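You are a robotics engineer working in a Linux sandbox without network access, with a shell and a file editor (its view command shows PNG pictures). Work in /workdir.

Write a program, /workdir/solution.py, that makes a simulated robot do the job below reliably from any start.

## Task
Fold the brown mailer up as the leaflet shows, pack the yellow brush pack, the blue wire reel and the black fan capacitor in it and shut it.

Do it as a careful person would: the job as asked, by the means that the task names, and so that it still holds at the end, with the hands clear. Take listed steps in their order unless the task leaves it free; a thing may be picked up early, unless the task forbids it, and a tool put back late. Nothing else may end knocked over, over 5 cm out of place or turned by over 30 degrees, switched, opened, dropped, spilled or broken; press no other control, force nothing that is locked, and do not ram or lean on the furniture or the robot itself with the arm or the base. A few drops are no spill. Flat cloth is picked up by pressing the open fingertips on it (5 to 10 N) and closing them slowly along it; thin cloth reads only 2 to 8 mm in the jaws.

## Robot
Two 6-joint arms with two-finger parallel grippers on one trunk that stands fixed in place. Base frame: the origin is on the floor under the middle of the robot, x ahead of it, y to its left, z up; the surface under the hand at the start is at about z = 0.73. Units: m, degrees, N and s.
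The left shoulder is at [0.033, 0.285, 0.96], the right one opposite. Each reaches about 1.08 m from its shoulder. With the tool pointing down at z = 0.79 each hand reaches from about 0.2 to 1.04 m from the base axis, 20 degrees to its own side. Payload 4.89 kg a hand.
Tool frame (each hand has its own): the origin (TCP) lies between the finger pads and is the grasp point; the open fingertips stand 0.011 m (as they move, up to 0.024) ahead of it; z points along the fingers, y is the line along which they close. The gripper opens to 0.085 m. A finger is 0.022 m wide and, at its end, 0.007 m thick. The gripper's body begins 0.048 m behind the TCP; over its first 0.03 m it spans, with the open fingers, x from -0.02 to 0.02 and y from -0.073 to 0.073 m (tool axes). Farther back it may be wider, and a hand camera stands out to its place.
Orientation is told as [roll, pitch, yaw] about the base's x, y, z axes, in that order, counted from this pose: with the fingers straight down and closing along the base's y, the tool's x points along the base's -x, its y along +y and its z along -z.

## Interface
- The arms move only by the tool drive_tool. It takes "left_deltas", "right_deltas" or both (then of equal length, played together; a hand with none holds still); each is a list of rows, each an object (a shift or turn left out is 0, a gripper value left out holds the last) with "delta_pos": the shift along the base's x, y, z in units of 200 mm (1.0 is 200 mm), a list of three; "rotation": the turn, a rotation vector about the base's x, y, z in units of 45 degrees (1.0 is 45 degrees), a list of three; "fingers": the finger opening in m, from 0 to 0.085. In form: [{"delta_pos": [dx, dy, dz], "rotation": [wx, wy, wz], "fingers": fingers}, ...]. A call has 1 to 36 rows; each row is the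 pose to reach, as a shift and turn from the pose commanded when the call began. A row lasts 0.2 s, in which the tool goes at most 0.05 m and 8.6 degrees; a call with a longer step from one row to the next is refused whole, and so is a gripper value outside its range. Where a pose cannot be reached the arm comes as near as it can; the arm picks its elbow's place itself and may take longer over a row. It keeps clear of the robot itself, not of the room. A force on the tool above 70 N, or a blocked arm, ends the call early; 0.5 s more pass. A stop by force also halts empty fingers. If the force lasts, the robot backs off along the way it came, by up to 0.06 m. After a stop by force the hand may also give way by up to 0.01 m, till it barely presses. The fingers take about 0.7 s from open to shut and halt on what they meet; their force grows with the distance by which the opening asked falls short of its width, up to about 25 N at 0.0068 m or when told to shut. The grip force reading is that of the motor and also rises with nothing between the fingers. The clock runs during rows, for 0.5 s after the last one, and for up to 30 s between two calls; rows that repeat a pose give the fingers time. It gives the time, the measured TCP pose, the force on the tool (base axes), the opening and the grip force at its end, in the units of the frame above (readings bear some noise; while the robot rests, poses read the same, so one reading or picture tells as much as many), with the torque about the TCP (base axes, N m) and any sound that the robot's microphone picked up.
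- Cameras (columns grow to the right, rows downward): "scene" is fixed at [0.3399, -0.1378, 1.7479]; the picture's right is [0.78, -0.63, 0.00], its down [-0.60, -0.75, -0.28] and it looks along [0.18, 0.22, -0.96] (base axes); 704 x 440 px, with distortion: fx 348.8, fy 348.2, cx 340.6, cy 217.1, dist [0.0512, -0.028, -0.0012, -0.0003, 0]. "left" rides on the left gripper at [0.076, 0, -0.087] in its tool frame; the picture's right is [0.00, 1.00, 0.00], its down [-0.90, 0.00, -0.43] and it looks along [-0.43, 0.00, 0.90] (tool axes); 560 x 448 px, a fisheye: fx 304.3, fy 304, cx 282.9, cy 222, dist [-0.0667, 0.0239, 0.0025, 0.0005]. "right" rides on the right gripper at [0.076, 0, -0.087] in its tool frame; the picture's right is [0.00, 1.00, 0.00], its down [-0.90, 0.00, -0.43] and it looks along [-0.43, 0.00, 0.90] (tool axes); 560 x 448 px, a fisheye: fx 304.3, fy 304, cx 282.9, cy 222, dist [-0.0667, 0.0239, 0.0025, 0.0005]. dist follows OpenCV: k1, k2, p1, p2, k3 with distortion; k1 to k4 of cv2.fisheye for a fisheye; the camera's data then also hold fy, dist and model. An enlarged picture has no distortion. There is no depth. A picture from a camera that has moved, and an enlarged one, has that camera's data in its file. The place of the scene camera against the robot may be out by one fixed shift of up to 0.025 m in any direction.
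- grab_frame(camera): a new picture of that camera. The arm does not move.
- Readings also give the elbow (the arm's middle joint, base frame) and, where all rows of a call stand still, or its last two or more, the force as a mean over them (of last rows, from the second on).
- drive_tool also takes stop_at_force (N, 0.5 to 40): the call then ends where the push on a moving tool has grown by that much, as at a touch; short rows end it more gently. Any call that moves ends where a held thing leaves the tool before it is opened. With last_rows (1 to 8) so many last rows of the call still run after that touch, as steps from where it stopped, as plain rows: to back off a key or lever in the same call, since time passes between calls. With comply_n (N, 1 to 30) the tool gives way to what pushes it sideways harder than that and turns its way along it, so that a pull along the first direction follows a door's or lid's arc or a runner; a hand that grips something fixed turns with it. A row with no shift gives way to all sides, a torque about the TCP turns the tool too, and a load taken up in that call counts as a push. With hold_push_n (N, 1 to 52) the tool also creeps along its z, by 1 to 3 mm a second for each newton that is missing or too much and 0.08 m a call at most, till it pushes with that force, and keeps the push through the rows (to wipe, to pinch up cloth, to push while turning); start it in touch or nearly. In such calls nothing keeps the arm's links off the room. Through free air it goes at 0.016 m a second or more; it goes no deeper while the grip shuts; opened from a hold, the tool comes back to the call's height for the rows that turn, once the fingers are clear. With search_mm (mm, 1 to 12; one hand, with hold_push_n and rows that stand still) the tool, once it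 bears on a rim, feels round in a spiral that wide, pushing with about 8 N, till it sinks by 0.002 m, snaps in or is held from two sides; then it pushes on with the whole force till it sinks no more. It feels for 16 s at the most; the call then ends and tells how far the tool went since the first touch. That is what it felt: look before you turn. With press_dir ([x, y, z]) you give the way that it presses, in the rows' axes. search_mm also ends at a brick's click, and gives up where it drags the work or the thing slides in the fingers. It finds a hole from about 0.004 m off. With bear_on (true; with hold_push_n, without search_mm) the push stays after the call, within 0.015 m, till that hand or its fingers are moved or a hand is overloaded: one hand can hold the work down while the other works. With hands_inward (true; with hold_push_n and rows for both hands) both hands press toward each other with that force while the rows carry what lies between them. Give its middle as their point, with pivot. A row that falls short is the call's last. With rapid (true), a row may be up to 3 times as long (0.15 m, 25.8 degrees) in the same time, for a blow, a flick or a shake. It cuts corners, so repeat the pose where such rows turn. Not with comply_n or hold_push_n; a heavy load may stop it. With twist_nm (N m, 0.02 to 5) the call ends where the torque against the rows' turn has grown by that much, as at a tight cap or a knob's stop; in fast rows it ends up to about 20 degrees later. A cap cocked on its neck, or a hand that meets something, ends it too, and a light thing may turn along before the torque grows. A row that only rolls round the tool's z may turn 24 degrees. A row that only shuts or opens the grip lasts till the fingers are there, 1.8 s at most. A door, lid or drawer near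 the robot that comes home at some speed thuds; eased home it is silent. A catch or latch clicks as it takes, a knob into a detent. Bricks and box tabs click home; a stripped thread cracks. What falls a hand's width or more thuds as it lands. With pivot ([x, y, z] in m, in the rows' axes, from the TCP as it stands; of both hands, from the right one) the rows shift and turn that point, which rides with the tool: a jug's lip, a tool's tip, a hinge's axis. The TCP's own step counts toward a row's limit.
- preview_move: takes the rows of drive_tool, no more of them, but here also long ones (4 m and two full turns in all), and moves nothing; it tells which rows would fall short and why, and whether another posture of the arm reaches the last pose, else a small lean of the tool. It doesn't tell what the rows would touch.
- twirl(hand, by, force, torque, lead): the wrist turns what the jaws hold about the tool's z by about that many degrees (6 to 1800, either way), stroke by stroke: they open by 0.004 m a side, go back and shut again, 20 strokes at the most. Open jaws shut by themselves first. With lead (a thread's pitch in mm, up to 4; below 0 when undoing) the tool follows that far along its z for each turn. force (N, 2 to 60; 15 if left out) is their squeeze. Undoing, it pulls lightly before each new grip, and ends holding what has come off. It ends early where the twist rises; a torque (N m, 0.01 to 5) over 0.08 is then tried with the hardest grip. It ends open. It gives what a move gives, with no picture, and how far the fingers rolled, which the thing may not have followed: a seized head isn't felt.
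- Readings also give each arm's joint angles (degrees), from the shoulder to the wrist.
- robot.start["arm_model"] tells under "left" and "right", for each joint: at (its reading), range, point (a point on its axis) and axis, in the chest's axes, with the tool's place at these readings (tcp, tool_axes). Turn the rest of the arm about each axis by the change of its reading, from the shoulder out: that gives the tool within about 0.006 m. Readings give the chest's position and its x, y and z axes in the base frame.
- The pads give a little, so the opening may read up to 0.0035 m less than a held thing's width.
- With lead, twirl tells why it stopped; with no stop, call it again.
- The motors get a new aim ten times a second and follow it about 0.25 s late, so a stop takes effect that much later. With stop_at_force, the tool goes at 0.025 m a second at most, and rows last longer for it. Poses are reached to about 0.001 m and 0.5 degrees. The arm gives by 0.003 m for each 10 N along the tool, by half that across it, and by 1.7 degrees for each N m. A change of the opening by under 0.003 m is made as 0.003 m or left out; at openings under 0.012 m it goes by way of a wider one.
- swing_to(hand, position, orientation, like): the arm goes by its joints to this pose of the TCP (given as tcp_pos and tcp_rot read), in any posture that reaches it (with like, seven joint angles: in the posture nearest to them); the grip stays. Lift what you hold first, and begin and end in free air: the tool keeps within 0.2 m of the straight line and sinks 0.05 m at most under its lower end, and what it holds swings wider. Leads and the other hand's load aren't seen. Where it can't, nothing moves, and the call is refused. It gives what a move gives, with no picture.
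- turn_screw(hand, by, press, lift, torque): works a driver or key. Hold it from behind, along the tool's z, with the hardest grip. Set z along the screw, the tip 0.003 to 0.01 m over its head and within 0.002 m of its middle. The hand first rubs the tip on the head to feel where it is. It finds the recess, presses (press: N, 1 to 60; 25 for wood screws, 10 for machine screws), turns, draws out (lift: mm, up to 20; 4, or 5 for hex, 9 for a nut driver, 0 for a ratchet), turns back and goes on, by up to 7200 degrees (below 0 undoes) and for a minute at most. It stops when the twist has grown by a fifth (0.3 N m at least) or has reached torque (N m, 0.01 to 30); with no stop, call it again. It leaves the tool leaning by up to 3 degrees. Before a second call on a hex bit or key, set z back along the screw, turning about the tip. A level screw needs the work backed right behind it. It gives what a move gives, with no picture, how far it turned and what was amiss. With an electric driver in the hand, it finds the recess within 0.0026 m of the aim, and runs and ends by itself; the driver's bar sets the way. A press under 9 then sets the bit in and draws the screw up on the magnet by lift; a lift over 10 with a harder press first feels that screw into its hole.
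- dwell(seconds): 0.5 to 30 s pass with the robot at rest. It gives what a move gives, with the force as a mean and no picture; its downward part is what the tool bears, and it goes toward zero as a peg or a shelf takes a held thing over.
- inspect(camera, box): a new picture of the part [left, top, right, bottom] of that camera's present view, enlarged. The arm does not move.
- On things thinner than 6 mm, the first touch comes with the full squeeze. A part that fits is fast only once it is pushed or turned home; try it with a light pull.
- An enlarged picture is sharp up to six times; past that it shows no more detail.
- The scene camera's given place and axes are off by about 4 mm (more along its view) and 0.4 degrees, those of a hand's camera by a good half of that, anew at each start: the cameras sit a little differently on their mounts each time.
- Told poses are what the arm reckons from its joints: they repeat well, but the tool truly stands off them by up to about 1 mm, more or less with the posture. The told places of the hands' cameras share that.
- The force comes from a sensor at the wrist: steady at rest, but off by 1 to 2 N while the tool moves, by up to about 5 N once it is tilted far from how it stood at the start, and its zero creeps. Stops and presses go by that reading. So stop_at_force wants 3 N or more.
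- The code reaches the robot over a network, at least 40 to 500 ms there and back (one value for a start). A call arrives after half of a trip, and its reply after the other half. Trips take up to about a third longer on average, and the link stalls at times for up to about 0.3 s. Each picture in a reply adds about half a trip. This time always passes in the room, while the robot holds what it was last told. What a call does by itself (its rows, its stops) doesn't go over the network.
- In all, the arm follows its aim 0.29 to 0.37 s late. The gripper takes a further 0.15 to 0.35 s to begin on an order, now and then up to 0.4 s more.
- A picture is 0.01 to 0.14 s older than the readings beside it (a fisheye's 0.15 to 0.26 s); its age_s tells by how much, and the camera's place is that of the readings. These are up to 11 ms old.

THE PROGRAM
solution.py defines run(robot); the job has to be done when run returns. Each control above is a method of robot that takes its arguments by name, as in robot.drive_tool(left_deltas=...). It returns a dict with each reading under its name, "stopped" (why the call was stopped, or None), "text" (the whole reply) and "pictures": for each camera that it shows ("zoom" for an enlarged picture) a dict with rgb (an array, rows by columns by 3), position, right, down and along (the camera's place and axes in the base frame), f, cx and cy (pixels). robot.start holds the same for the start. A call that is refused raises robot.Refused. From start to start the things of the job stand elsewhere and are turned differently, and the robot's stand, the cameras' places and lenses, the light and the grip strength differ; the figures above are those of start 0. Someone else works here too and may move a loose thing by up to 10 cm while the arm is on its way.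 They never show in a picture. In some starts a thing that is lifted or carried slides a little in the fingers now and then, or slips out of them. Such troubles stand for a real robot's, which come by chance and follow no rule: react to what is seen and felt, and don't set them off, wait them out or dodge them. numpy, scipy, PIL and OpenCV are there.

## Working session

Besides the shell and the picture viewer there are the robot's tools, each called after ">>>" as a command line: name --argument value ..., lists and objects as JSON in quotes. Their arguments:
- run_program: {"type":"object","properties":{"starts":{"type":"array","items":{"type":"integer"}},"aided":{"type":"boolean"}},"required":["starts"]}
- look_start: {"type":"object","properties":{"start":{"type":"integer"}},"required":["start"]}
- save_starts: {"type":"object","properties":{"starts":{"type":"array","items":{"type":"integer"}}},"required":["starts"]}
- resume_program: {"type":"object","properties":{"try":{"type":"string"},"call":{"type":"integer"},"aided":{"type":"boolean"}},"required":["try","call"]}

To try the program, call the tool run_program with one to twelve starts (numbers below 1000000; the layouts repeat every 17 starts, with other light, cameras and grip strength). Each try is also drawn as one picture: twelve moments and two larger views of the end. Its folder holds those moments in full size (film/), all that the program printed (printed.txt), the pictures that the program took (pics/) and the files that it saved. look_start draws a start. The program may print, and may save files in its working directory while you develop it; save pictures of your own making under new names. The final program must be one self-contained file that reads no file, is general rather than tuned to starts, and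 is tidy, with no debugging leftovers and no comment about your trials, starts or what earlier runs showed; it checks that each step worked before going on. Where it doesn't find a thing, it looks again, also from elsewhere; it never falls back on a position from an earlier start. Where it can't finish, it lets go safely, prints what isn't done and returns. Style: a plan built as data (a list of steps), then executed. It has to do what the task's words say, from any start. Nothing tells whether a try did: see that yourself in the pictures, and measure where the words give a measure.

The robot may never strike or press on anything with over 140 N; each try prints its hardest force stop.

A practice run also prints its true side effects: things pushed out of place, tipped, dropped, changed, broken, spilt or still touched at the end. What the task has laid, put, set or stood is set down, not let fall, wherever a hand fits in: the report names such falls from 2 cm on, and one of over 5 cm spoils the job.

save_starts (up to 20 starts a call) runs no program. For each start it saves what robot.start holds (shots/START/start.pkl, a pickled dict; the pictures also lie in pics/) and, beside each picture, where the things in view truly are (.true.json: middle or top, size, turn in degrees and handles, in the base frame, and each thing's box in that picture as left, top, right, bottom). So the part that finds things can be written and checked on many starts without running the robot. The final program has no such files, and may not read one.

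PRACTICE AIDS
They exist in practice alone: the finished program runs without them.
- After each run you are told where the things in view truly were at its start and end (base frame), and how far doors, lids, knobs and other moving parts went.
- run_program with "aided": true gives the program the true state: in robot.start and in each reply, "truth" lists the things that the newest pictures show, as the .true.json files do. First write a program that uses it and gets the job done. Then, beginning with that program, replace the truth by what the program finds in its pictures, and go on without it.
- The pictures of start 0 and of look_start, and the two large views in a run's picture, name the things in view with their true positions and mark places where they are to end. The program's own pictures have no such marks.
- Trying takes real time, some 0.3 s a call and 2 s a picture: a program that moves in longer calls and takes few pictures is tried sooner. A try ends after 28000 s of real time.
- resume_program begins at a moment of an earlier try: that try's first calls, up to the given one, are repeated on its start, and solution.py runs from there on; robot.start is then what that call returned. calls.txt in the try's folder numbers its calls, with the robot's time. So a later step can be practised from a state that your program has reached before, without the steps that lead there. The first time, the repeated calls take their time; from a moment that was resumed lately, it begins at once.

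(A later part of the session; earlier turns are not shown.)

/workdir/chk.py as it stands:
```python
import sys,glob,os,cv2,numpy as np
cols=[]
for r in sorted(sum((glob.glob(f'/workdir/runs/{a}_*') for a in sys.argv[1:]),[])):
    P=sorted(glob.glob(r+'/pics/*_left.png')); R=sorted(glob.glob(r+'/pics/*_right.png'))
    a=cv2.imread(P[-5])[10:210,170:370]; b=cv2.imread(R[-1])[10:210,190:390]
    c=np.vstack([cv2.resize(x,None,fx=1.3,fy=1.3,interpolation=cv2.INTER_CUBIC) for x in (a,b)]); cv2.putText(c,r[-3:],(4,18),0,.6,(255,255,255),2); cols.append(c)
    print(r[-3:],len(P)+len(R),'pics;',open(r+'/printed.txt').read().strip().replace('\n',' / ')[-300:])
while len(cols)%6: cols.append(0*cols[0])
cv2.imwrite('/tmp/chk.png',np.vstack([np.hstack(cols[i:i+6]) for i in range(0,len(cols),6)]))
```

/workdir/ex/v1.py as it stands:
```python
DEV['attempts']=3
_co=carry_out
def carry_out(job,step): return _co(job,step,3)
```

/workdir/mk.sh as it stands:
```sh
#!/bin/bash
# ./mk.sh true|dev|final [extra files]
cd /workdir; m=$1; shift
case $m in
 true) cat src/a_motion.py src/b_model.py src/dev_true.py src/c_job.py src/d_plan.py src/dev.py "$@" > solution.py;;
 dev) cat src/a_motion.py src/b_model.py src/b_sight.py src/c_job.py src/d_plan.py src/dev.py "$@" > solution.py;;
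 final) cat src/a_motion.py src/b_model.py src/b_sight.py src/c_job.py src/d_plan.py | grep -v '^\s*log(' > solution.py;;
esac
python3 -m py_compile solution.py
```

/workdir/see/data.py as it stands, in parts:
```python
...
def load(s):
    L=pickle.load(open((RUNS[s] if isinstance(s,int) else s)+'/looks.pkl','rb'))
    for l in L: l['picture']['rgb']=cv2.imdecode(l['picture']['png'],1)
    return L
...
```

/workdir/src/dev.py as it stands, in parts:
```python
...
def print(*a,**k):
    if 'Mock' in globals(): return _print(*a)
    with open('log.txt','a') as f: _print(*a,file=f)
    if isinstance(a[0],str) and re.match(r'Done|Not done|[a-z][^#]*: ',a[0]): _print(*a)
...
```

View /tmp/chk.png

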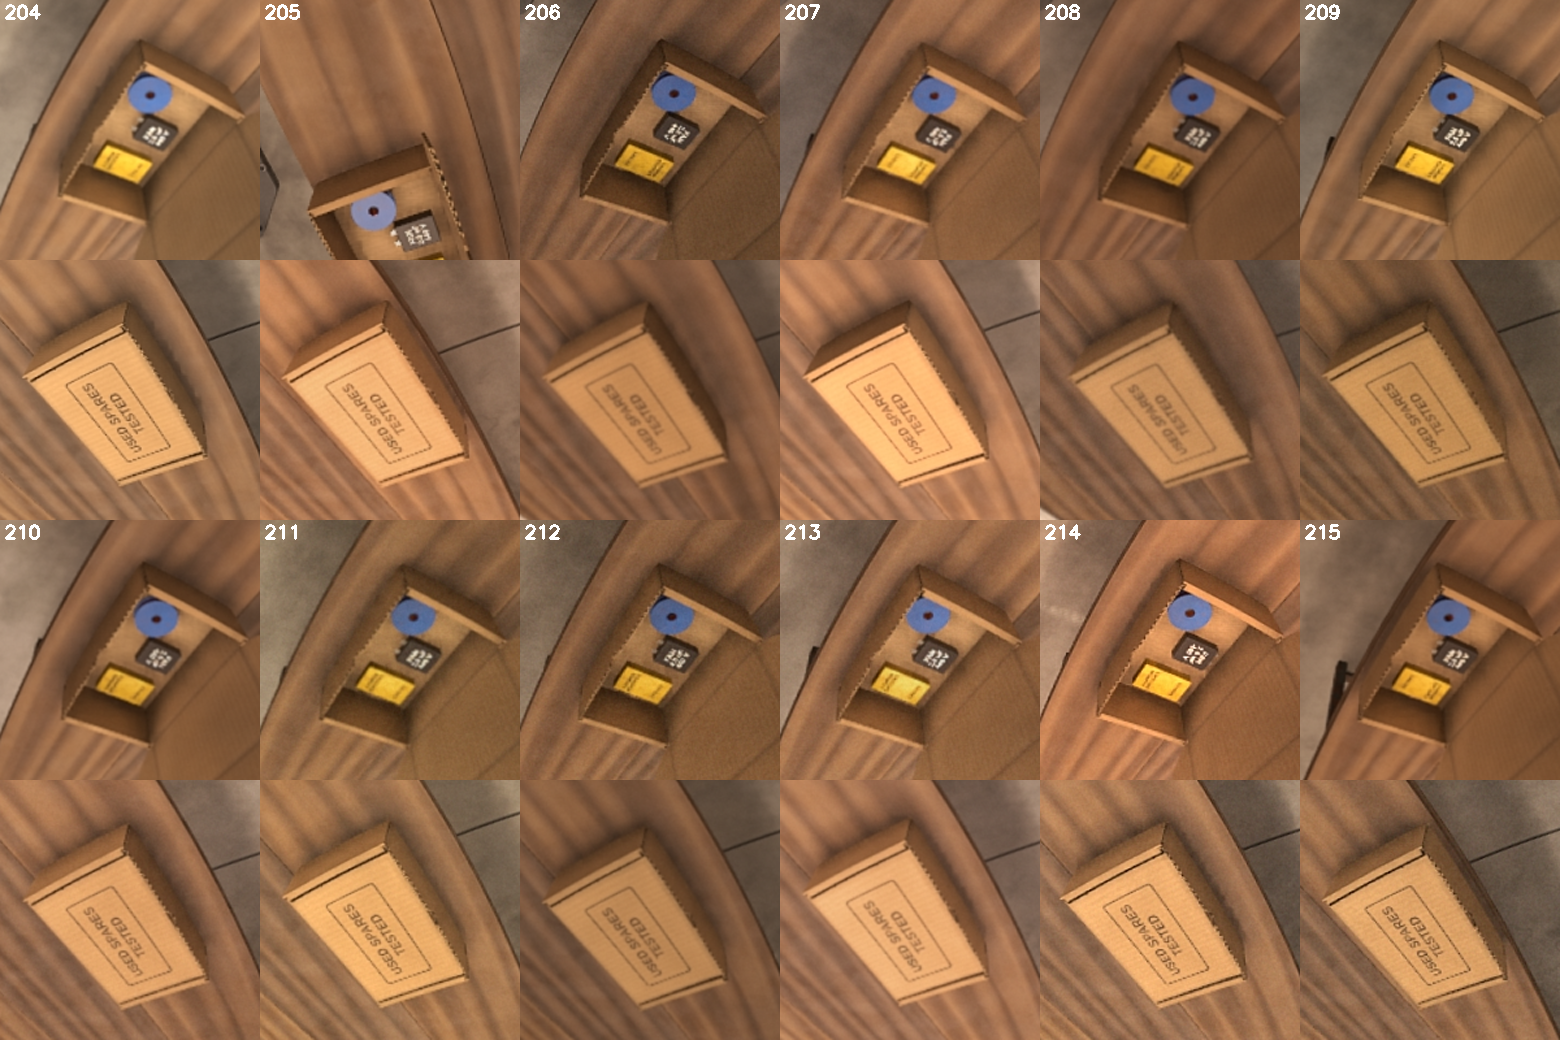

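>>> run_program --starts '[216,217,218,219,220,221]' --aided false

```text
start 216: the program ran to its end; ended at 660 s after 300 calls; force stops 0; side effects: none; picture: runs/044_start216/film.png
truly, at the start (base frame, m): brown mailer middle [0.596, -0.042, 0.731], turned -74.0 degrees; yellow brush pack middle [0.544, -0.396, 0.738], turned 166.0 degrees; brown mailer inside top [0.6, -0.041, 0.733], turned -74.0 degrees; blue wire reel middle [0.695, -0.379, 0.738], turned 114.0 degrees; black fan capacitor middle [0.575, 0.333, 0.738], turned 114.0 degrees; brown mailer right front ear middle [0.536, -0.193, 0.731], turned to -0.0 degrees (shut 90.0, open 0.0); brown mailer right inner wall middle [0.657, -0.252, 0.731], turned to 0.0 degrees (shut 90.0, open 0.0); brown mailer left inner wall middle [0.535, 0.169, 0.731], turned to 0.0 degrees (shut 90.0, open 0.0); brown mailer right wall top middle [0.646, -0.215, 0.731], turned to 0.0 degrees (shut 90.0, open 0.0); brown mailer left wall top middle [0.546, 0.131, 0.731], turned to 0.0 degrees (shut 90.0, open 0.0); brown mailer left back ear middle [0.655, 0.109, 0.731], turned to 0.0 degrees (shut 90.0, open 0.0); brown mailer right outer wall middle [0.635, -0.176, 0.731], turned to 0.0 degrees (shut 90.0, open 0.0); brown mailer left outer wall middle [0.557, 0.093, 0.731], turned to 0.0 degrees (shut 90.0, open 0.0); brown mailer left lid wing middle [0.755, 0.128, 0.731], turned to 0.0 degrees (shut 90.0, open 0.0); brown mailer left front ear middle [0.465, 0.054, 0.731], turned to -0.0 degrees (shut 90.0, open 0.0); brown mailer front wall middle [0.5, -0.07, 0.731], turned to 0.0 degrees (shut 90.0, open 0.0)
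truly, at the end (base frame, m): brown mailer middle [0.522, 0.003, 0.731], turned -90.0 degrees; brown mailer left wall top middle [0.522, 0.103, 0.804], turned to 93.8 degrees (shut 90.0, open 0.0); brown mailer right wall top middle [0.522, -0.098, 0.804], turned to 90.7 degrees (shut 90.0, open 0.0); brown mailer lid middle [0.522, 0.003, 0.803], turned to 90.4 degrees (shut 90.0, open 0.0); brown mailer left lid wing middle [0.523, 0.092, 0.776], turned to 96.1 degrees (shut 90.0, open 0.0); brown mailer right lid wing middle [0.522, -0.087, 0.776], turned to 94.9 degrees (shut 90.0, open 0.0); brown mailer left outer wall middle [0.522, 0.106, 0.768], turned to 89.6 degrees (shut 90.0, open 0.0); brown mailer right outer wall middle [0.522, -0.101, 0.768], turned to 89.6 degrees (shut 90.0, open 0.0); brown mailer left inner wall middle [0.522, 0.099, 0.768], turned to 85.7 degrees (shut 90.0, open 0.0); brown mailer right inner wall middle [0.522, -0.094, 0.768], turned to 88.7 degrees (shut 90.0, open 0.0); brown mailer tuck flap middle [0.46, 0.003, 0.768], turned to 89.3 degrees (shut 90.0, open 0.0); brown mailer front wall middle [0.457, 0.003, 0.768], turned to 89.3 degrees (shut 90.0, open 0.0); brown mailer back wall middle [0.585, 0.003, 0.768], turned to 91.0 degrees (shut 90.0, open 0.0)
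truly, parts that move: brown mailer right front ear turns from 90 (shut) to 0 (open) degrees: -0 at the start, -27.9 to 153.1 on the way, 89.6 at the end; brown mailer right inner wall turns from 90 (shut) to 0 (open) degrees: 0 at the start, 0 to 109.7 on the way, 88.7 at the end; brown mailer left inner wall turns from 90 (shut) to 0 (open) degrees: 0 at the start, 0 to 109.3 on the way, 85.7 at the end; brown mailer right wall top turns from 90 (shut) to 0 (open) degrees: 0 at the start, 0 to 99.4 on the way, 90.7 at the end; brown mailer left wall top turns from 90 (shut) to 0 (open) degrees: 0 at the start, -0.4 to 99.7 on the way, 93.8 at the end; brown mailer left back ear turns from 90 (shut) to 0 (open) degrees: 0 at the start, -3.5 to 155 on the way, 89.6 at the end; brown mailer right outer wall turns from 90 (shut) to 0 (open) degrees: 0 at the start, -0.1 to 90.4 on the way, 89.6 at the end; brown mailer left outer wall turns from 90 (shut) to 0 (open) degrees: 0 at the start, -0.1 to 90.4 on the way, 89.6 at the end
Done.

start 217: the program ran to its end; ended at 724 s after 313 calls; force stops 0; side effects: none; picture: runs/044_start217/film.png
truly, at the start (base frame, m): brown mailer middle [0.702, 0.02, 0.731], turned -121.0 degrees; yellow brush pack middle [0.625, -0.351, 0.738], turned 98.0 degrees; brown mailer inside top [0.706, 0.018, 0.733], turned -121.0 degrees; blue wire reel middle [0.789, -0.322, 0.738], turned -100.0 degrees; black fan capacitor middle [0.7, 0.34, 0.738], turned -21.0 degrees; brown mailer right inner wall middle [0.588, -0.167, 0.731], turned to 0.0 degrees (shut 90.0, open 0.0); brown mailer front wall middle [0.616, 0.073, 0.731], turned to 0.0 degrees (shut 90.0, open 0.0); brown mailer right wall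 top middle [0.609, -0.133, 0.731], turned to 0.0 degrees (shut 90.0, open 0.0); brown mailer left front ear middle [0.684, 0.182, 0.731], turned to -0.0 degrees (shut 90.0, open 0.0); brown mailer right back ear middle [0.72, -0.141, 0.731], turned to 0.0 degrees (shut 90.0, open 0.0); brown mailer right outer wall middle [0.629, -0.099, 0.731], turned to 0.0 degrees (shut 90.0, open 0.0); brown mailer right front ear middle [0.55, -0.038, 0.731], turned to -0.0 degrees (shut 90.0, open 0.0); brown mailer right lid wing middle [0.811, -0.186, 0.731], turned to 0.0 degrees (shut 90.0, open 0.0); brown mailer left outer wall middle [0.775, 0.14, 0.731], turned to 0.0 degrees (shut 90.0, open 0.0); brown mailer left wall top middle [0.796, 0.174, 0.731], turned to 0.0 degrees (shut 90.0, open 0.0); brown mailer left inner wall middle [0.816, 0.208, 0.731], turned to 0.0 degrees (shut 90.0, open 0.0)
truly, at the end (base frame, m): brown mailer right wall top middle [0.607, -0.095, 0.804], turned to 94.6 degrees (shut 90.0, open 0.0); brown mailer left wall top middle [0.61, 0.105, 0.804], turned to 91.7 degrees (shut 90.0, open 0.0); brown mailer lid middle [0.609, 0.005, 0.802], turned to 90.9 degrees (shut 90.0, open 0.0); brown mailer right lid wing middle [0.608, -0.084, 0.775], turned to 96.2 degrees (shut 90.0, open 0.0); brown mailer left lid wing middle [0.611, 0.095, 0.775], turned to 95.3 degrees (shut 90.0, open 0.0); brown mailer right outer wall middle [0.607, -0.098, 0.768], turned to 89.7 degrees (shut 90.0, open 0.0); brown mailer right inner wall middle [0.607, -0.091, 0.768], turned to 84.8 degrees (shut 90.0, open 0.0); brown mailer left outer wall middle [0.61, 0.109, 0.768], turned to 89.6 degrees (shut 90.0, open 0.0); brown mailer left inner wall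 middle [0.61, 0.102, 0.768], turned to 87.7 degrees (shut 90.0, open 0.0); brown mailer front wall middle [0.544, 0.006, 0.768], turned to 89.3 degrees (shut 90.0, open 0.0); brown mailer back wall middle [0.672, 0.004, 0.768], turned to 91.0 degrees (shut 90.0, open 0.0)
truly, parts that move: brown mailer right inner wall turns from 90 (shut) to 0 (open) degrees: 0 at the start, -0.1 to 108.2 on the way, 84.8 at the end; brown mailer front wall turns from 90 (shut) to 0 (open) degrees: 0 at the start, -4.9 to 147.1 on the way, 89.3 at the end; brown mailer right wall top turns from 90 (shut) to 0 (open) degrees: 0 at the start, 0 to 99.7 on the way, 94.6 at the end; brown mailer left front ear turns from 90 (shut) to 0 (open) degrees: -0 at the start, -27.9 to 154.2 on the way, 89.6 at the end; brown mailer right back ear turns from 90 (shut) to 0 (open) degrees: 0 at the start, -1.1 to 154.5 on the way, 89.6 at the end; brown mailer right outer wall turns from 90 (shut) to 0 (open) degrees: 0 at the start, -0.6 to 90.4 on the way, 89.7 at the end; brown mailer right front ear turns from 90 (shut) to 0 (open) degrees: -0 at the start, -27.9 to 154.1 on the way, 89.6 at the end; brown mailer right lid wing turns from 90 (shut) to 0 (open) degrees: 0 at the start, 0 to 164.1 on the way, 96.2 at the end
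Done.

start 218: the program ran to its end; ended at 742 s after 298 calls; force stops 0; side effects: none; picture: runs/044_start218/film.png
truly, at the start (base frame, m): brown mailer middle [0.655, 0.059, 0.731], turned -85.0 degrees; yellow brush pack middle [0.659, -0.249, 0.738], turned 83.0 degrees; brown mailer inside top [0.659, 0.059, 0.733], turned -85.0 degrees; blue wire reel middle [0.796, -0.278, 0.738], turned 99.0 degrees; black fan capacitor middle [0.713, 0.433, 0.738], turned 18.0 degrees; brown mailer right inner wall middle [0.676, -0.159, 0.731], turned to 0.0 degrees (shut 90.0, open 0.0); brown mailer right wall top middle [0.673, -0.12, 0.731], turned to 0.0 degrees (shut 90.0, open 0.0); brown mailer right outer wall middle [0.669, -0.081, 0.731], turned to 0.0 degrees (shut 90.0, open 0.0); brown mailer right back ear middle [0.766, -0.06, 0.731], turned to 0.0 degrees (shut 90.0, open 0.0); brown mailer right front ear middle [0.569, -0.079, 0.731], turned to -0.0 degrees (shut 90.0, open 0.0); brown mailer left wall top middle [0.638, 0.238, 0.731], turned to 0.0 degrees (shut 90.0, open 0.0); brown mailer left outer wall middle [0.642, 0.198, 0.731], turned to 0.0 degrees (shut 90.0, open 0.0); brown mailer left inner wall middle [0.634, 0.277, 0.731], turned to 0.0 degrees (shut 90.0, open 0.0); brown mailer left front ear middle [0.544, 0.178, 0.731], turned to -0.0 degrees (shut 90.0, open 0.0); brown mailer left back ear middle [0.742, 0.197, 0.731], turned to 0.0 degrees (shut 90.0, open 0.0); brown mailer right lid wing middle [0.866, -0.041, 0.731], turned to 0.0 degrees (shut 90.0, open 0.0)
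truly, at the end (base frame, m): brown mailer right wall top middle [0.606, -0.058, 0.804], turned to 91.1 degrees (shut 90.0, open 0.0); brown mailer left wall top middle [0.609, 0.143, 0.804], turned to 92.3 degrees (shut 90.0, open 0.0); brown mailer lid middle [0.608, 0.042, 0.802], turned to 90.9 degrees (shut 90.0, open 0.0); brown mailer right lid wing middle [0.607, -0.048, 0.775], turned to 94.1 degrees (shut 90.0, open 0.0); brown mailer left lid wing middle [0.61, 0.131, 0.775], turned to 96.3 degrees (shut 90.0, open 0.0); brown mailer right outer wall middle [0.606, -0.061, 0.768], turned to 89.6 degrees (shut 90.0, open 0.0); brown mailer right inner wall middle [0.606, -0.054, 0.768], turned to 88.4 degrees (shut 90.0, open 0.0); brown mailer left outer wall middle [0.609, 0.146, 0.768], turned to 89.6 degrees (shut 90.0, open 0.0); brown mailer left inner wall middle [0.609, 0.139, 0.768], turned to 87.2 degrees (shut 90.0, open 0.0); brown mailer front wall middle [0.543, 0.043, 0.768], turned to 89.3 degrees (shut 90.0, open 0.0); brown mailer back wall middle [0.671, 0.042, 0.768], turned to 91.0 degrees (shut 90.0, open 0.0)
truly, parts that move: brown mailer right inner wall turns from 90 (shut) to 0 (open) degrees: 0 at the start, 0 to 109.8 on the way, 88.4 at the end; brown mailer right wall top turns from 90 (shut) to 0 (open) degrees: 0 at the start, 0 to 99.2 on the way, 91.1 at the end; brown mailer right outer wall turns from 90 (shut) to 0 (open) degrees: 0 at the start, -0.7 to 90.4 on the way, 89.6 at the end; brown mailer right back ear turns from 90 (shut) to 0 (open) degrees: 0 at the start, -1.1 to 155.8 on the way, 89.6 at the end; brown mailer right front ear turns from 90 (shut) to 0 (open) degrees: -0 at the start, -27.9 to 152.6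 on the way, 89.6 at the end; brown mailer left wall top turns from 90 (shut) to 0 (open) degrees: 0 at the start, -0.4 to 99.6 on the way, 92.3 at the end; brown mailer left outer wall turns from 90 (shut) to 0 (open) degrees: 0 at the start, -0.2 to 90.3 on the way, 89.6 at the end; brown mailer left inner wall turns from 90 (shut) to 0 (open) degrees: 0 at the start, 0 to 109.1 on the way, 87.2 at the end
Done.

start 219: the program ran to its end; ended at 721 s after 332 calls; force stops 0; side effects: none; picture: runs/044_start219/film.png
truly, at the start (base frame, m): brown mailer middle [0.581, 0.077, 0.731], turned -31.0 degrees; yellow brush pack middle [0.492, -0.347, 0.738], turned -32.0 degrees; brown mailer inside top [0.583, 0.08, 0.733], turned -31.0 degrees; blue wire reel middle [0.628, -0.331, 0.738], turned -161.0 degrees; black fan capacitor middle [0.505, 0.389, 0.738], turned 48.0 degrees; brown mailer lid middle [0.683, 0.248, 0.731], turned to 0.0 degrees (shut 90.0, open 0.0); brown mailer left lid wing middle [0.581, 0.31, 0.731], turned to 0.0 degrees (shut 90.0, open 0.0); brown mailer tuck flap middle [0.732, 0.33, 0.731], turned to -0.0 degrees (shut 90.0, open 0.0); brown mailer back wall middle [0.632, 0.163, 0.731], turned to -0.0 degrees (shut 90.0, open 0.0); brown mailer left back ear middle [0.521, 0.228, 0.731], turned to 0.0 degrees (shut 90.0, open 0.0); brown mailer right lid wing middle [0.786, 0.187, 0.731], turned to 0.0 degrees (shut 90.0, open 0.0); brown mailer right back ear middle [0.742, 0.096, 0.731], turned to 0.0 degrees (shut 90.0, open 0.0); brown mailer right front ear middle [0.64, -0.075, 0.731], turned to -0.0 degrees (shut 90.0, open 0.0); brown mailer left outer wall middle [0.46, 0.149, 0.731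], turned to 0.0 degrees (shut 90.0, open 0.0); brown mailer left wall top middle [0.426, 0.169, 0.731], turned to 0.0 degrees (shut 90.0, open 0.0); brown mailer right inner wall middle [0.769, -0.036, 0.731], turned to 0.0 degrees (shut 90.0, open 0.0)
truly, at the end (base frame, m): brown mailer left wall top middle [0.502, 0.1, 0.804], turned to 94.4 degrees (shut 90.0, open 0.0); brown mailer right wall top middle [0.502, -0.101, 0.804], turned to 92.0 degrees (shut 90.0, open 0.0); brown mailer lid middle [0.502, -0.001, 0.803], turned to 90.3 degrees (shut 90.0, open 0.0); brown mailer left lid wing middle [0.502, 0.089, 0.776], turned to 95.0 degrees (shut 90.0, open 0.0); brown mailer right lid wing middle [0.503, -0.091, 0.776], turned to 93.2 degrees (shut 90.0, open 0.0); brown mailer left outer wall middle [0.502, 0.103, 0.768], turned to 89.7 degrees (shut 90.0, open 0.0); brown mailer right outer wall middle [0.502, -0.104, 0.768], turned to 89.6 degrees (shut 90.0, open 0.0); brown mailer left inner wall middle [0.502, 0.096, 0.768], turned to 85.1 degrees (shut 90.0, open 0.0); brown mailer right inner wall middle [0.502, -0.097, 0.768], turned to 87.5 degrees (shut 90.0, open 0.0); brown mailer tuck flap middle [0.44, -0.001, 0.769], turned to 89.4 degrees (shut 90.0, open 0.0); brown mailer front wall middle [0.437, -0.001, 0.768], turned to 89.3 degrees (shut 90.0, open 0.0)
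truly, parts that move: brown mailer lid turns from 90 (shut) to 0 (open) degrees: 0 at the start, -6.9 to 90.3 on the way, 90.3 at the end; brown mailer left lid wing turns from 90 (shut) to 0 (open) degrees: 0 at the start, 0 to 162.2 on the way, 95 at the end; brown mailer tuck flap turns from 90 (shut) to 0 (open) degrees: -0 at the start, -0 to 108.5 on the way, 89.4 at the end; brown mailer back wall turns from 90 (shut) to 0 (open) degrees: -0 at the start, -0.9 to 91 on the way, 91 at the end; brown mailer left back ear turns from 90 (shut) to 0 (open) degrees: 0 at the start, -3.5 to 154.4 on the way, 89.6 at the end; brown mailer right lid wing turns from 90 (shut) to 0 (open) degrees: 0 at the start, 0 to 159.3 on the way, 93.2 at the end; brown mailer right back ear turns from 90 (shut) to 0 (open) degrees: 0 at the start, -1.1 to 153.1 on the way, 89.6 at the end; brown mailer right front ear turns from 90 (shut) to 0 (open) degrees: -0 at the start, -27.9 to 155.9 on the way, 89.6 at the end
Done.

start 220: the program ran to its end; ended at 727 s after 333 calls; force stops 1, the hardest at 70 N; side effects: none; picture: runs/044_start220/film.png
truly, at the start (base frame, m): brown mailer middle [0.696, 0.023, 0.731], turned -142.0 degrees; yellow brush pack middle [0.679, -0.337, 0.738], turned -177.0 degrees; brown mailer inside top [0.699, 0.02, 0.733], turned -142.0 degrees; blue wire reel middle [0.799, -0.39, 0.738], turned -87.0 degrees; black fan capacitor middle [0.666, 0.28, 0.738], turned 64.0 degrees; brown mailer front wall middle [0.634, 0.102, 0.731], turned to 0.0 degrees (shut 90.0, open 0.0); brown mailer left front ear middle [0.737, 0.181, 0.731], turned to -0.0 degrees (shut 90.0, open 0.0); brown mailer right front ear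 middle [0.533, 0.022, 0.731], turned to -0.0 degrees (shut 90.0, open 0.0); brown mailer right inner wall middle [0.523, -0.112, 0.731], turned to 0.0 degrees (shut 90.0, open 0.0); brown mailer left outer wall middle [0.806, 0.109, 0.731], turned to 0.0 degrees (shut 90.0, open 0.0); brown mailer right wall top middle [0.554, -0.088, 0.731], turned to 0.0 degrees (shut 90.0, open 0.0); brown mailer right back ear middle [0.656, -0.134, 0.731], turned to 0.0 degrees (shut 90.0, open 0.0); brown mailer right outer wall middle [0.586, -0.063, 0.731], turned to -0.0 degrees (shut 90.0, open 0.0); brown mailer left wall top middle [0.838, 0.134, 0.731], turned to 0.0 degrees (shut 90.0, open 0.0); brown mailer right lid wing middle [0.725, -0.208, 0.731], turned to 0.0 degrees (shut 90.0, open 0.0); brown mailer back wall middle [0.758, -0.056, 0.731], turned to -0.0 degrees (shut 90.0, open 0.0)
truly, at the end (base frame, m): brown mailer middle [0.611, 0.004, 0.731], turned -90.0 degrees; brown mailer right wall top middle [0.61, -0.096, 0.804], turned to 91.4 degrees (shut 90.0, open 0.0); brown mailer left wall top middle [0.611, 0.104, 0.804], turned to 92.1 degrees (shut 90.0, open 0.0); brown mailer lid middle [0.611, 0.004, 0.803], turned to 90.5 degrees (shut 90.0, open 0.0); brown mailer right lid wing middle [0.611, -0.086, 0.775], turned to 95.1 degrees (shut 90.0, open 0.0); brown mailer left lid wing middle [0.611, 0.093, 0.775], turned to 95.1 degrees (shut 90.0, open 0.0); brown mailer right outer wall middle [0.61, -0.1, 0.768], turned to 89.6 degrees (shut 90.0, open 0.0); brown mailer right inner wall middle [0.61, -0.092, 0.768], turned to 88.0 degrees (shut 90.0, open 0.0); brown mailer left outer wall middle [0.611, 0.107, 0.768], turned to 89.6 degrees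 (shut 90.0, open 0.0); brown mailer left inner wall middle [0.611, 0.1, 0.768], turned to 87.3 degrees (shut 90.0, open 0.0); brown mailer front wall middle [0.546, 0.004, 0.768], turned to 89.3 degrees (shut 90.0, open 0.0); brown mailer tuck flap middle [0.549, 0.004, 0.768], turned to 89.2 degrees (shut 90.0, open 0.0); brown mailer back wall middle [0.674, 0.004, 0.768], turned to 91.0 degrees (shut 90.0, open 0.0)
truly, parts that move: brown mailer front wall turns from 90 (shut) to 0 (open) degrees: 0 at the start, -4.9 to 147 on the way, 89.3 at the end; brown mailer left front ear turns from 90 (shut) to 0 (open) degrees: -0 at the start, -27.9 to 152.3 on the way, 89.6 at the end; brown mailer right front ear turns from 90 (shut) to 0 (open) degrees: -0 at the start, -27.9 to 153.4 on the way, 89.6 at the end; brown mailer right inner wall turns from 90 (shut) to 0 (open) degrees: 0 at the start, 0 to 109.6 on the way, 88 at the end; brown mailer left outer wall turns from 90 (shut) to 0 (open) degrees: 0 at the start, -0.2 to 90.4 on the way, 89.6 at the end; brown mailer right wall top turns from 90 (shut) to 0 (open) degrees: 0 at the start, 0 to 99.5 on the way, 91.4 at the end; brown mailer right back ear turns from 90 (shut) to 0 (open) degrees: 0 at the start, -1.1 to 155.4 on the way, 89.6 at the end; brown mailer right outer wall turns from 90 (shut) to 0 (open) degrees: -0 at the start, -0.7 to 90.4 on the way, 89.6 at the end
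pack the blue wire reel: the blue wire reel is not in the fingers
pack the blue wire reel: the blue wire reel is not in the box
Done.

start 221: the program ran to its end; ended at 831 s after 325 calls; force stops 0; side effects: none; picture: runs/044_start221/film.png
truly, at the start (base frame, m): brown mailer middle [0.569, 0.062, 0.731], turned -54.0 degrees; yellow brush pack middle [0.527, -0.327, 0.738], turned 49.0 degrees; brown mailer inside top [0.572, 0.064, 0.733], turned -54.0 degrees; blue wire reel middle [0.682, -0.299, 0.738], turned -167.0 degrees; black fan capacitor middle [0.584, 0.329, 0.738], turned 138.0 degrees; brown mailer left back ear middle [0.573, 0.224, 0.731], turned to 0.0 degrees (shut 90.0, open 0.0); brown mailer left outer wall middle [0.486, 0.175, 0.731], turned to 0.0 degrees (shut 90.0, open 0.0); brown mailer left wall top middle [0.463, 0.207, 0.731], turned to 0.0 degrees (shut 90.0, open 0.0); brown mailer left inner wall middle [0.44, 0.239, 0.731], turned to 0.0 degrees (shut 90.0, open 0.0); brown mailer left lid wing middle [0.66, 0.276, 0.731], turned to 0.0 degrees (shut 90.0, open 0.0); brown mailer back wall middle [0.65, 0.121, 0.731], turned to -0.0 degrees (shut 90.0, open 0.0); brown mailer left front ear middle [0.413, 0.108, 0.731], turned to -0.0 degrees (shut 90.0, open 0.0); brown mailer lid middle [0.73, 0.179, 0.731], turned to 0.0 degrees (shut 90.0, open 0.0); brown mailer front wall middle [0.487, 0.003, 0.731], turned to 0.0 degrees (shut 90.0, open 0.0); brown mailer right front ear middle [0.564, -0.101, 0.731], turned to -0.0 degrees (shut 90.0, open 0.0); brown mailer tuck flap middle [0.807, 0.234, 0.731], turned to -0.0 degrees (shut 90.0, open 0.0)
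truly, at the end (base frame, m): brown mailer right wall top middle [0.52, -0.097, 0.804], turned to 94.8 degrees (shut 90.0, open 0.0); brown mailer left wall top middle [0.522, 0.104, 0.804], turned to 92.0 degrees (shut 90.0, open 0.0); brown mailer lid middle [0.522, 0.003, 0.803], turned to 90.9 degrees (shut 90.0, open 0.0); brown mailer right lid wing middle [0.521, -0.086, 0.776], turned to 96.0 degrees (shut 90.0, open 0.0); brown mailer left lid wing middle [0.523, 0.093, 0.776], turned to 95.3 degrees (shut 90.0, open 0.0); brown mailer right outer wall middle [0.52, -0.1, 0.768], turned to 89.6 degrees (shut 90.0, open 0.0); brown mailer right inner wall middle [0.52, -0.093, 0.768], turned to 84.6 degrees (shut 90.0, open 0.0); brown mailer left outer wall middle [0.522, 0.107, 0.768], turned to 89.6 degrees (shut 90.0, open 0.0); brown mailer left inner wall middle [0.522, 0.1, 0.768], turned to 87.5 degrees (shut 90.0, open 0.0); brown mailer front wall middle [0.457, 0.004, 0.768], turned to 89.4 degrees (shut 90.0, open 0.0); brown mailer tuck flap middle [0.46, 0.004, 0.768], turned to 88.7 degrees (shut 90.0, open 0.0); brown mailer back wall middle [0.585, 0.003, 0.768], turned to 90.6 degrees (shut 90.0, open 0.0)
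truly, parts that move: brown mailer left back ear turns from 90 (shut) to 0 (open) degrees: 0 at the start, -3.8 to 153.6 on the way, 89.6 at the end; brown mailer left outer wall turns from 90 (shut) to 0 (open) degrees: 0 at the start, -0.1 to 90.3 on the way, 89.6 at the end; brown mailer left wall top turns from 90 (shut) to 0 (open) degrees: 0 at the start, -0.5 to 99.8 on the way, 92 at the end; brown mailer left inner wall turns from 90 (shut) to 0 (open) degrees: 0 at the start, 0 to 107.6 on the way, 87.5 at the end; brown mailer left lid wing turns from 90 (shut) to 0 (open) degrees: 0 at the start, 0 to 162.2 on the way, 95.3 at the end; brown mailer back wall turns from 90 (shut) to 0 (open) degrees: -0 at the start, -1 to 91 on the way, 90.6 at the end; brown mailer left front ear turns from 90 (shut) to 0 (open) degrees: -0 at the start, -27.9 to 153.9 on the way, 89.6 at the end; brown mailer lid turns from 90 (shut) to 0 (open) degrees: 0 at the start, -7.3 to 90.9 on the way, 90.9 at the end
pack the blue wire reel: a move did not reach its end (stopped in row 5 (right hand): the held thing left the tool; the commanded pose is now the measured one)
pack the blue wire reel: the blue wire reel is not in the box
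pack the blue wire reel: the blue wire reel is not in the fingers
pack the blue wire reel: the blue wire reel is not in the box
Done.
```

```bash
cd /workdir && python3 chk.py 044 >/dev/null; for s in 220 221; do ls runs/044_start$s/pics | grep png | tail -32 | tr '\n' ' ' | sed 's/.png//g'; echo; done; grep -v -E 'drive_tool$|grab_frame$|dwell$' runs/044_start220/calls.txt | head; python3 - <<'EOF'
import glob,cv2,numpy as np,json
rows=[]
for s in (220,221):
    P=sorted(glob.glob(f'/workdir/runs/044_start{s}/pics/*_right.png'))
    P=[p for p in P if json.load(open(p[:-4]+'.json'))['position'][2]<1.0]
    ims=[]
    for p in P[1:]:
        im=cv2.imread(p)[20:320,130:430].copy(); cv2.putText(im,f'{s} '+p[-13:-10],(4,18),0,.6,(255,255,255),2); ims.append(im); print(s,p[-13:],json.load(open(p[:-4]+'.json'))['position'])
    rows.append(np.hstack((ims+[ims[0]*0]*6)[:6]))
cv2.imwrite('/tmp/c.png',np.vstack(rows))
EOF
```

```text
213_right 243_left 244_right 251_left 252_right 254_right 268_left 269_right 271_left 272_right 275_right 281_left 282_right 284_left 285_right 287_left 288_right 290_right 305_left 306_right 309_left 311_left 321_left 322_right 335_left 336_right 349_left 350_right 362_left 363_right 379_left 380_right 
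156_right 169_left 170_right 198_left 199_right 232_left 233_right 240_left 241_right 243_right 258_left 259_right 261_right 271_left 272_right 274_right 281_left 282_right 284_right 299_left 300_right 302_left 314_left 315_right 329_left 330_right 343_left 344_right 357_left 358_right 374_left 375_right 
220 275_right.png [0.7035, -0.385, 0.9234]
220 290_right.png [0.6385, -0.4033, 0.9227]
221 261_right.png [0.587, -0.2985, 0.9233]
221 274_right.png [0.5895, -0.3017, 0.923]
221 284_right.png [0.5521, -0.2535, 0.9233]
```

View /tmp/c.png

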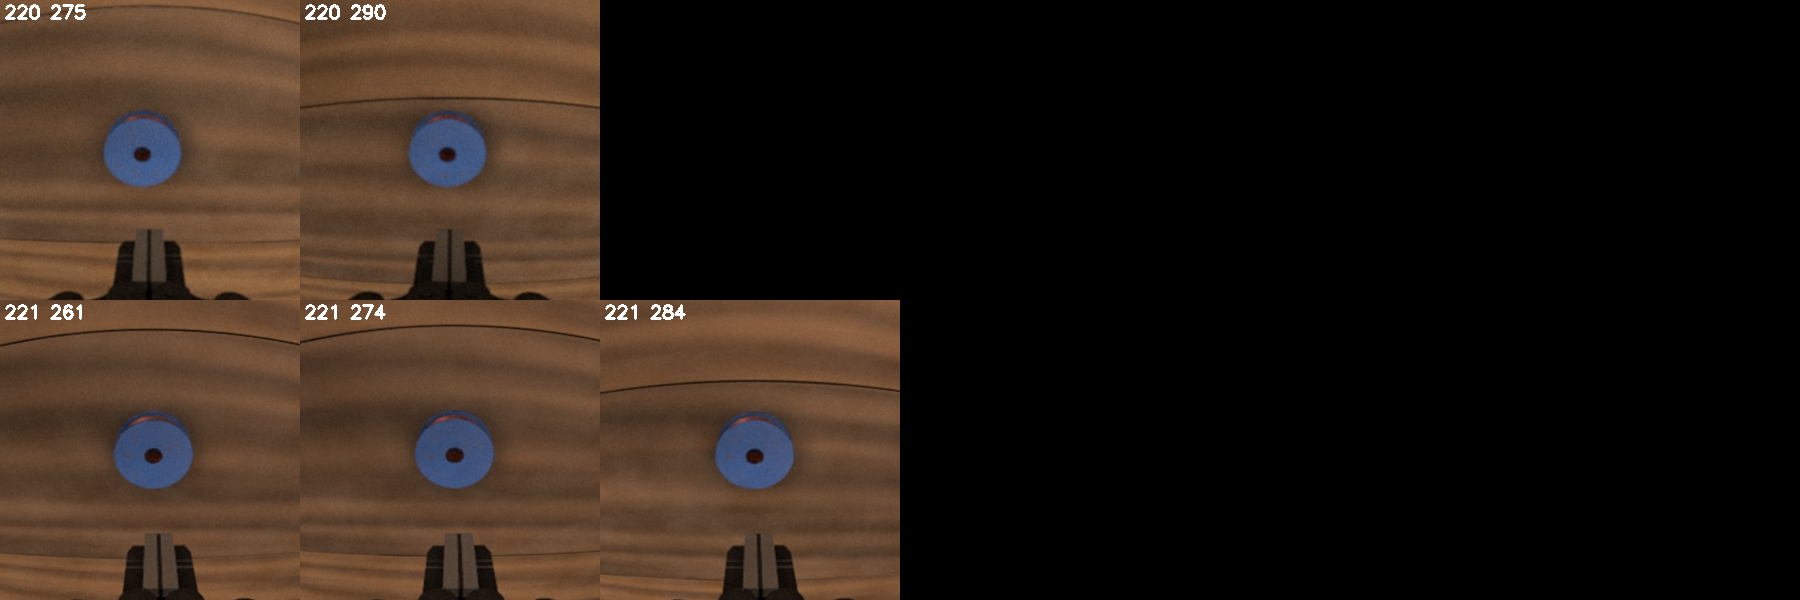

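```bash
cd /workdir && grep -l 'passed its limit' runs/*/log.txt runs/*/printed.txt 2>/dev/null | tr '\n' ' '; for f in $(grep -l 'passed its limit' runs/03[2-9]*/log.txt runs/04*/log.txt); do echo $f; grep -B2 -m1 'passed its limit' $f | cut -c1-200; done; ./mk.sh dev ex/v1.py
```

```text
runs/030_start15/log.txt runs/030_start2/log.txt runs/030_start6/log.txt runs/030_start9/log.txt runs/037_start110/log.txt runs/037_start117/log.txt runs/039_start126/log.txt runs/039_start127/log.txt runs/040_start126/log.txt runs/024_start4/printed.txt runs/030_start15/printed.txt runs/030_start2/printed.txt runs/030_start6/printed.txt runs/030_start9/printed.txt runs/037_start110/printed.txt runs/037_start117/printed.txt runs/039_start126/printed.txt runs/039_start127/printed.txt runs/040_start126/printed.txt runs/037_start110/log.txt
477 #202 rolled: lo=37 | 492 -152 -86  
482 #204 squeezed tip[-99.9   0.    9.1] w0.0: lfe=84 lo=31 lt=-1 li=-1 | 495 -203 -86  
roll down the left inner wall: a move did not reach its end (stopped in row 2 (left hand): the force on the tool passed its limit at 70 N (the readings are from after the stop); the commanded pose is 
runs/037_start117/log.txt
434 #188 rolled: rt=99 ri=14 | 431 1 -88 L[-2 -1 10] 
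436 #189 rolled: ri=48 | 431 1 -88 L[-3 -1 10] R[-2 0 2] 
roll down the right inner wall: a move did not reach its end (stopped in row 6 (left hand): the force on the tool passed its limit at 70 N (the readings are from after the stop); the commanded pose is
runs/039_start126/log.txt
381 #169 ROLL DOWN THE RIGHT INNER WALL:  | 527 11 -90  
      ~ 0.84 0 tuck-5.1 lw-4.1 rw-4.9
   HARD clock: 395.2 | left_tcp_pos: [0.5328, 0.1606, 0.8423] | left_tcp_rot: [-54.8, -0.4, 0.2] | left_contact_force: [1.6, 5.5, 1.6] | left_wrist_torque: [0.21, 0.03, -0.11] | left_gripper_width: 0.
runs/039_start127/log.txt
175 #77 RAISE THE BACK WALL: lid=5 | 475 1 -90  
      ~ 0.95 0 rfe+3.8
   HARD clock: 190.7 | left_tcp_pos: [0.5006, 0.0765, 0.7444] | left_tcp_rot: [0.0, -4.8, 0.8] | left_contact_force: [-1.1, 0.1, 2.4] | left_wrist_torque: [0.05, -0.04, 0.0] | left_gripper_width: 0.08
runs/040_start126/log.txt
358 #157 rolled: rt=97 ri=48 | 527 9 -89 L[1 -4 12] R[4 0 3] 
    ! stopped in row 7 (right hand): the held thing left the tool
   HARD clock: 361.6 | left_tcp_pos: [0.5592, 0.1103, 0.8242] | left_tcp_rot: [30.3, -0.2, -88.5] | left_contact_force: [-0.3, -1.1, 2.6] | left_wrist_torque: [0.12, -0.15, 0.05] | left_gripper_width:
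```

>>> run_program --starts '[220]' --aided true

```text
start 220: the program ran to its end; ended at 713 s after 321 calls; force stops 1, the hardest at 70 N; side effects: none; picture: runs/045_start220/film.png
truly, at the start (base frame, m): brown mailer middle [0.696, 0.023, 0.731], turned -142.0 degrees; yellow brush pack middle [0.679, -0.337, 0.738], turned -177.0 degrees; brown mailer inside top [0.699, 0.02, 0.733], turned -142.0 degrees; blue wire reel middle [0.799, -0.39, 0.738], turned -87.0 degrees; black fan capacitor middle [0.666, 0.28, 0.738], turned 64.0 degrees; brown mailer front wall middle [0.634, 0.102, 0.731], turned to 0.0 degrees (shut 90.0, open 0.0); brown mailer left front ear middle [0.737, 0.181, 0.731], turned to -0.0 degrees (shut 90.0, open 0.0); brown mailer right front ear middle [0.533, 0.022, 0.731], turned to -0.0 degrees (shut 90.0, open 0.0); brown mailer right inner wall middle [0.523, -0.112, 0.731], turned to 0.0 degrees (shut 90.0, open 0.0); brown mailer left outer wall middle [0.806, 0.109, 0.731], turned to 0.0 degrees (shut 90.0, open 0.0); brown mailer right wall top middle [0.554, -0.088, 0.731], turned to 0.0 degrees (shut 90.0, open 0.0); brown mailer right back ear middle [0.656, -0.134, 0.731], turned to 0.0 degrees (shut 90.0, open 0.0); brown mailer right outer wall middle [0.586, -0.063, 0.731], turned to -0.0 degrees (shut 90.0, open 0.0); brown mailer left wall top middle [0.838, 0.134, 0.731], turned to 0.0 degrees (shut 90.0, open 0.0); brown mailer right lid wing middle [0.725, -0.208, 0.731], turned to 0.0 degrees (shut 90.0, open 0.0); brown mailer back wall middle [0.758, -0.056, 0.731], turned to -0.0 degrees (shut 90.0, open 0.0)
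truly, at the end (base frame, m): brown mailer middle [0.611, 0.003, 0.731], turned -90.0 degrees; brown mailer left wall top middle [0.611, 0.103, 0.804], turned to 91.8 degrees (shut 90.0, open 0.0); brown mailer right wall top middle [0.611, -0.097, 0.804], turned to 91.3 degrees (shut 90.0, open 0.0); brown mailer lid middle [0.611, 0.003, 0.803], turned to 90.7 degrees (shut 90.0, open 0.0); brown mailer left lid wing middle [0.611, 0.093, 0.775], turned to 94.7 degrees (shut 90.0, open 0.0); brown mailer right lid wing middle [0.611, -0.086, 0.775], turned to 95.3 degrees (shut 90.0, open 0.0); brown mailer left outer wall middle [0.611, 0.107, 0.768], turned to 89.6 degrees (shut 90.0, open 0.0); brown mailer right outer wall middle [0.611, -0.101, 0.768], turned to 89.6 degrees (shut 90.0, open 0.0); brown mailer left inner wall middle [0.611, 0.099, 0.768], turned to 87.6 degrees (shut 90.0, open 0.0); brown mailer right inner wall middle [0.611, -0.093, 0.768], turned to 88.2 degrees (shut 90.0, open 0.0); brown mailer front wall middle [0.546, 0.003, 0.768], turned to 89.3 degrees (shut 90.0, open 0.0); brown mailer tuck flap middle [0.549, 0.003, 0.768], turned to 89.0 degrees (shut 90.0, open 0.0); brown mailer back wall middle [0.674, 0.003, 0.768], turned to 91.0 degrees (shut 90.0, open 0.0)
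truly, parts that move: brown mailer front wall turns from 90 (shut) to 0 (open) degrees: 0 at the start, -4.6 to 147.3 on the way, 89.3 at the end; brown mailer left front ear turns from 90 (shut) to 0 (open) degrees: -0 at the start, -28.1 to 153.8 on the way, 89.6 at the end; brown mailer right front ear turns from 90 (shut) to 0 (open) degrees: -0 at the start, -28.1 to 153.2 on the way, 89.6 at the end; brown mailer right inner wall turns from 90 (shut) to 0 (open) degrees: 0 at the start, 0 to 107.7 on the way, 88.2 at the end; brown mailer left outer wall turns from 90 (shut) to 0 (open) degrees: 0 at the start, -0.2 to 90.4 on the way, 89.6 at the end; brown mailer right wall top turns from 90 (shut) to 0 (open) degrees: 0 at the start, 0 to 99.5 on the way, 91.3 at the end; brown mailer right back ear turns from 90 (shut) to 0 (open) degrees: 0 at the start, -1.1 to 156.1 on the way, 89.6 at the end; brown mailer right outer wall turns from 90 (shut) to 0 (open) degrees: -0 at the start, -0.7 to 90.4 on the way, 89.6 at the end
slide the blank to the table's edge: a move did not reach its end (stopped in row 14 (right hand): the force on the tool passed its limit at 70 N (the readings are from after the stop); the commanded pose is now the measured one)
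Done.
```

```bash
cd /workdir && ./mk.sh final; grep -n -B6 -A8 HARD runs/045_start220/log.txt | sed 's/left_joint angles[^|]*|//; s/chest[^|]*|//g; s/left_elbow[^|]*|//;s/[a-z]*_finger_force[^|]*|//g' | cut -c1-900; paste <(sed -n 1,75p runs/044_start220/calls.txt | awk '{printf "%s %s %.1f\n",$1,$4,$2-p; p=$2}') <(sed -n 1,75p runs/045_start220/calls.txt | awk '{printf "%s %.1f\n",$4,$2-p; p=$2}') | sed -n 20,75p | sed 's/drive_tool/d/g;s/grab_frame/g/g' | tr '\t\n' '|;'
```

```text
5-      ~blue err [-1.   1.9] 0 0.56@799,-386 0.84@798,-388
6-      ~black err [ 5.8 -1.5] 0 0.71@669,279 0.70@667,273 0.73@672,278 0.72@667,274
7-39 #24 SURVEY THE TABLE:  | 696 23 -142  
8-      ~ 0.99 0 
9-58 #34 dragged [-115.4  -53.9   51.9]:  | 638 -14 -127  
10-      ~ 0.99 0 
11:   HARD clock: 72.7 | left_tcp_pos: [0.5332, 0.1172, 0.7575] | left_tcp_rot: [1.1, -0.1, -82.3] | left_contact_force: [0.2, 0.0, 0.8] | left_wrist_torque: [-0.05, 0.01, -0.02] | left_gripper_width: 0.0 |    right_tcp_pos: [0.5664, -0.1495, 0.7569] | right_tcp_rot: [0.4, 0.0, 97.5] | right_contact_force: [1.4, 0.5, 1.5] | right_wrist_torque: [-0.07, 0.03, 0.0] | right_gripper_width: 0.0 |  right_joint angles: [14.6, 32.8, 0.0, 111.2, 143.6, 90.0, -82.9] | right_elbow: [0.281, -0.3549, 1.317] | left joints allow a turn about the tool's z of: [110.0, -230.0] | right joints allow a turn about the tool's z of: [250.0, -90.0] |   stops so far: 1, the hardest at 70 N | stopped in row 14 (right hand): the force on the tool passed its limit at 70 N (the readings are from after the stop); the commanded pose is now the measured one 
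12-   BEFORE clock: 69.3 | left_tcp_pos: [0.7212, 0.0947, 0.7566] | left_tcp_rot: [0.0, -0.1, -127.4] | left_contact_force: [-2.5, 1.0, 11.2] | left_wrist_torque: [0.04, 0.07, 0.0] | left_gripper_width: 0.0 |    right_tcp_pos: [0.5563, -0.1199, 0.7567] | right_tcp_rot: [-0.1, 0.0, 52.6] | right_contact_force: [-1.0, -2.1, 12.3] | right_wrist_torque: [0.09, 0.23, 0.03] | right_gripper_width: 0.0 |  right_joint angles: [17.8, 33.4, 0.0, 110.5, 143.9, 90.1, -34.7] | right_elbow: [0.2801, -0.3418, 1.315] | right joints allow a turn about the tool's z of: [210.0, -140.0] |  chest axes: [[1.0, 0.0, 0.0006], [0.0, 1.0, 0.0], [-0.0006, 0.0, 1.0]]
13-slide the blank to the table's edge: a move did not reach its end (stopped in row 14 (right hand): the force on the tool passed its limit at 70 N (the readings are from after the stop); the commanded pose is now the measured one)
14-73 #41 TROUBLE:  | 586 -8 -102  
15-    ! stopped in row 14 (right hand): the force on the tool passed its limit at 70 N (the readings are from after the stop)
16-79 #46 SLIDE THE BLANK TO THE TABLE'S EDGE:  | 586 -8 -102  
17-      ~ 0.99 1 
18-94 #54 dragged [-5.5 -7.7 11.6]:  | 585 -15 -94  
19-      ~ 0.99 0 
20 g 0.2|g 0.1;21 g 0.2|g 0.1;22 d 7.4|d 7.8;23 g 0.1|g 0.1;24 g 0.2|g 0.2;25 d 5.0|d 5.0;26 d 1.4|d 1.3;27 d 1.1|d 1.2;28 d 1.1|d 1.1;29 d 1.3|d 1.3;30 d 1.1|d 1.1;31 d 4.1|d 4.3;32 d 3.1|d 3.5;33 g 0.1|g 0.2;34 g 0.2|g 0.2;35 d 4.3|d 4.6;36 d 1.4|d 1.4;37 d 1.1|d 1.1;38 d 1.3|d 1.3;39 d 1.1|d 1.1;40 d 4.1|d 1.1;41 d 3.2|d 3.4;42 g 0.1|d 1.8;43 g 0.2|d 2.0;44 d 4.4|d 2.7;45 d 1.3|g 0.1;46 d 1.1|g 0.2;47 d 1.3|d 5.6;48 d 1.1|d 1.3;49 d 2.3|d 1.3;50 d 2.9|d 1.1;51 g 0.1|d 2.5;52 g 0.2|d 2.9;53 d 4.4|g 0.1;54 d 1.3|g 0.3;55 d 1.1|d 4.4;56 d 1.3|d 1.3;57 d 1.1|d 1.3;58 d 1.9|d 1.1;59 d 2.9|d 1.1;60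 g 0.1|d 2.1;61 g 0.2|d 2.9;62 d 2.8|g 0.1;63 g 0.1|g 0.3;64 g 0.2|d 2.7;65 d 6.6|g 0.1;66 d 2.1|g 0.2;67 d 1.5|d 6.4;68 d 3.7|d 2.2;69 d 1.5|d 1.5;70 d 1.1|d 3.7;71 d 1.1|d 1.5;72 d 5.4|d 1.2;73 d 3.9|d 1.1;74 d 1.3|d 1.1;75 d 1.1|d 5.3;
```

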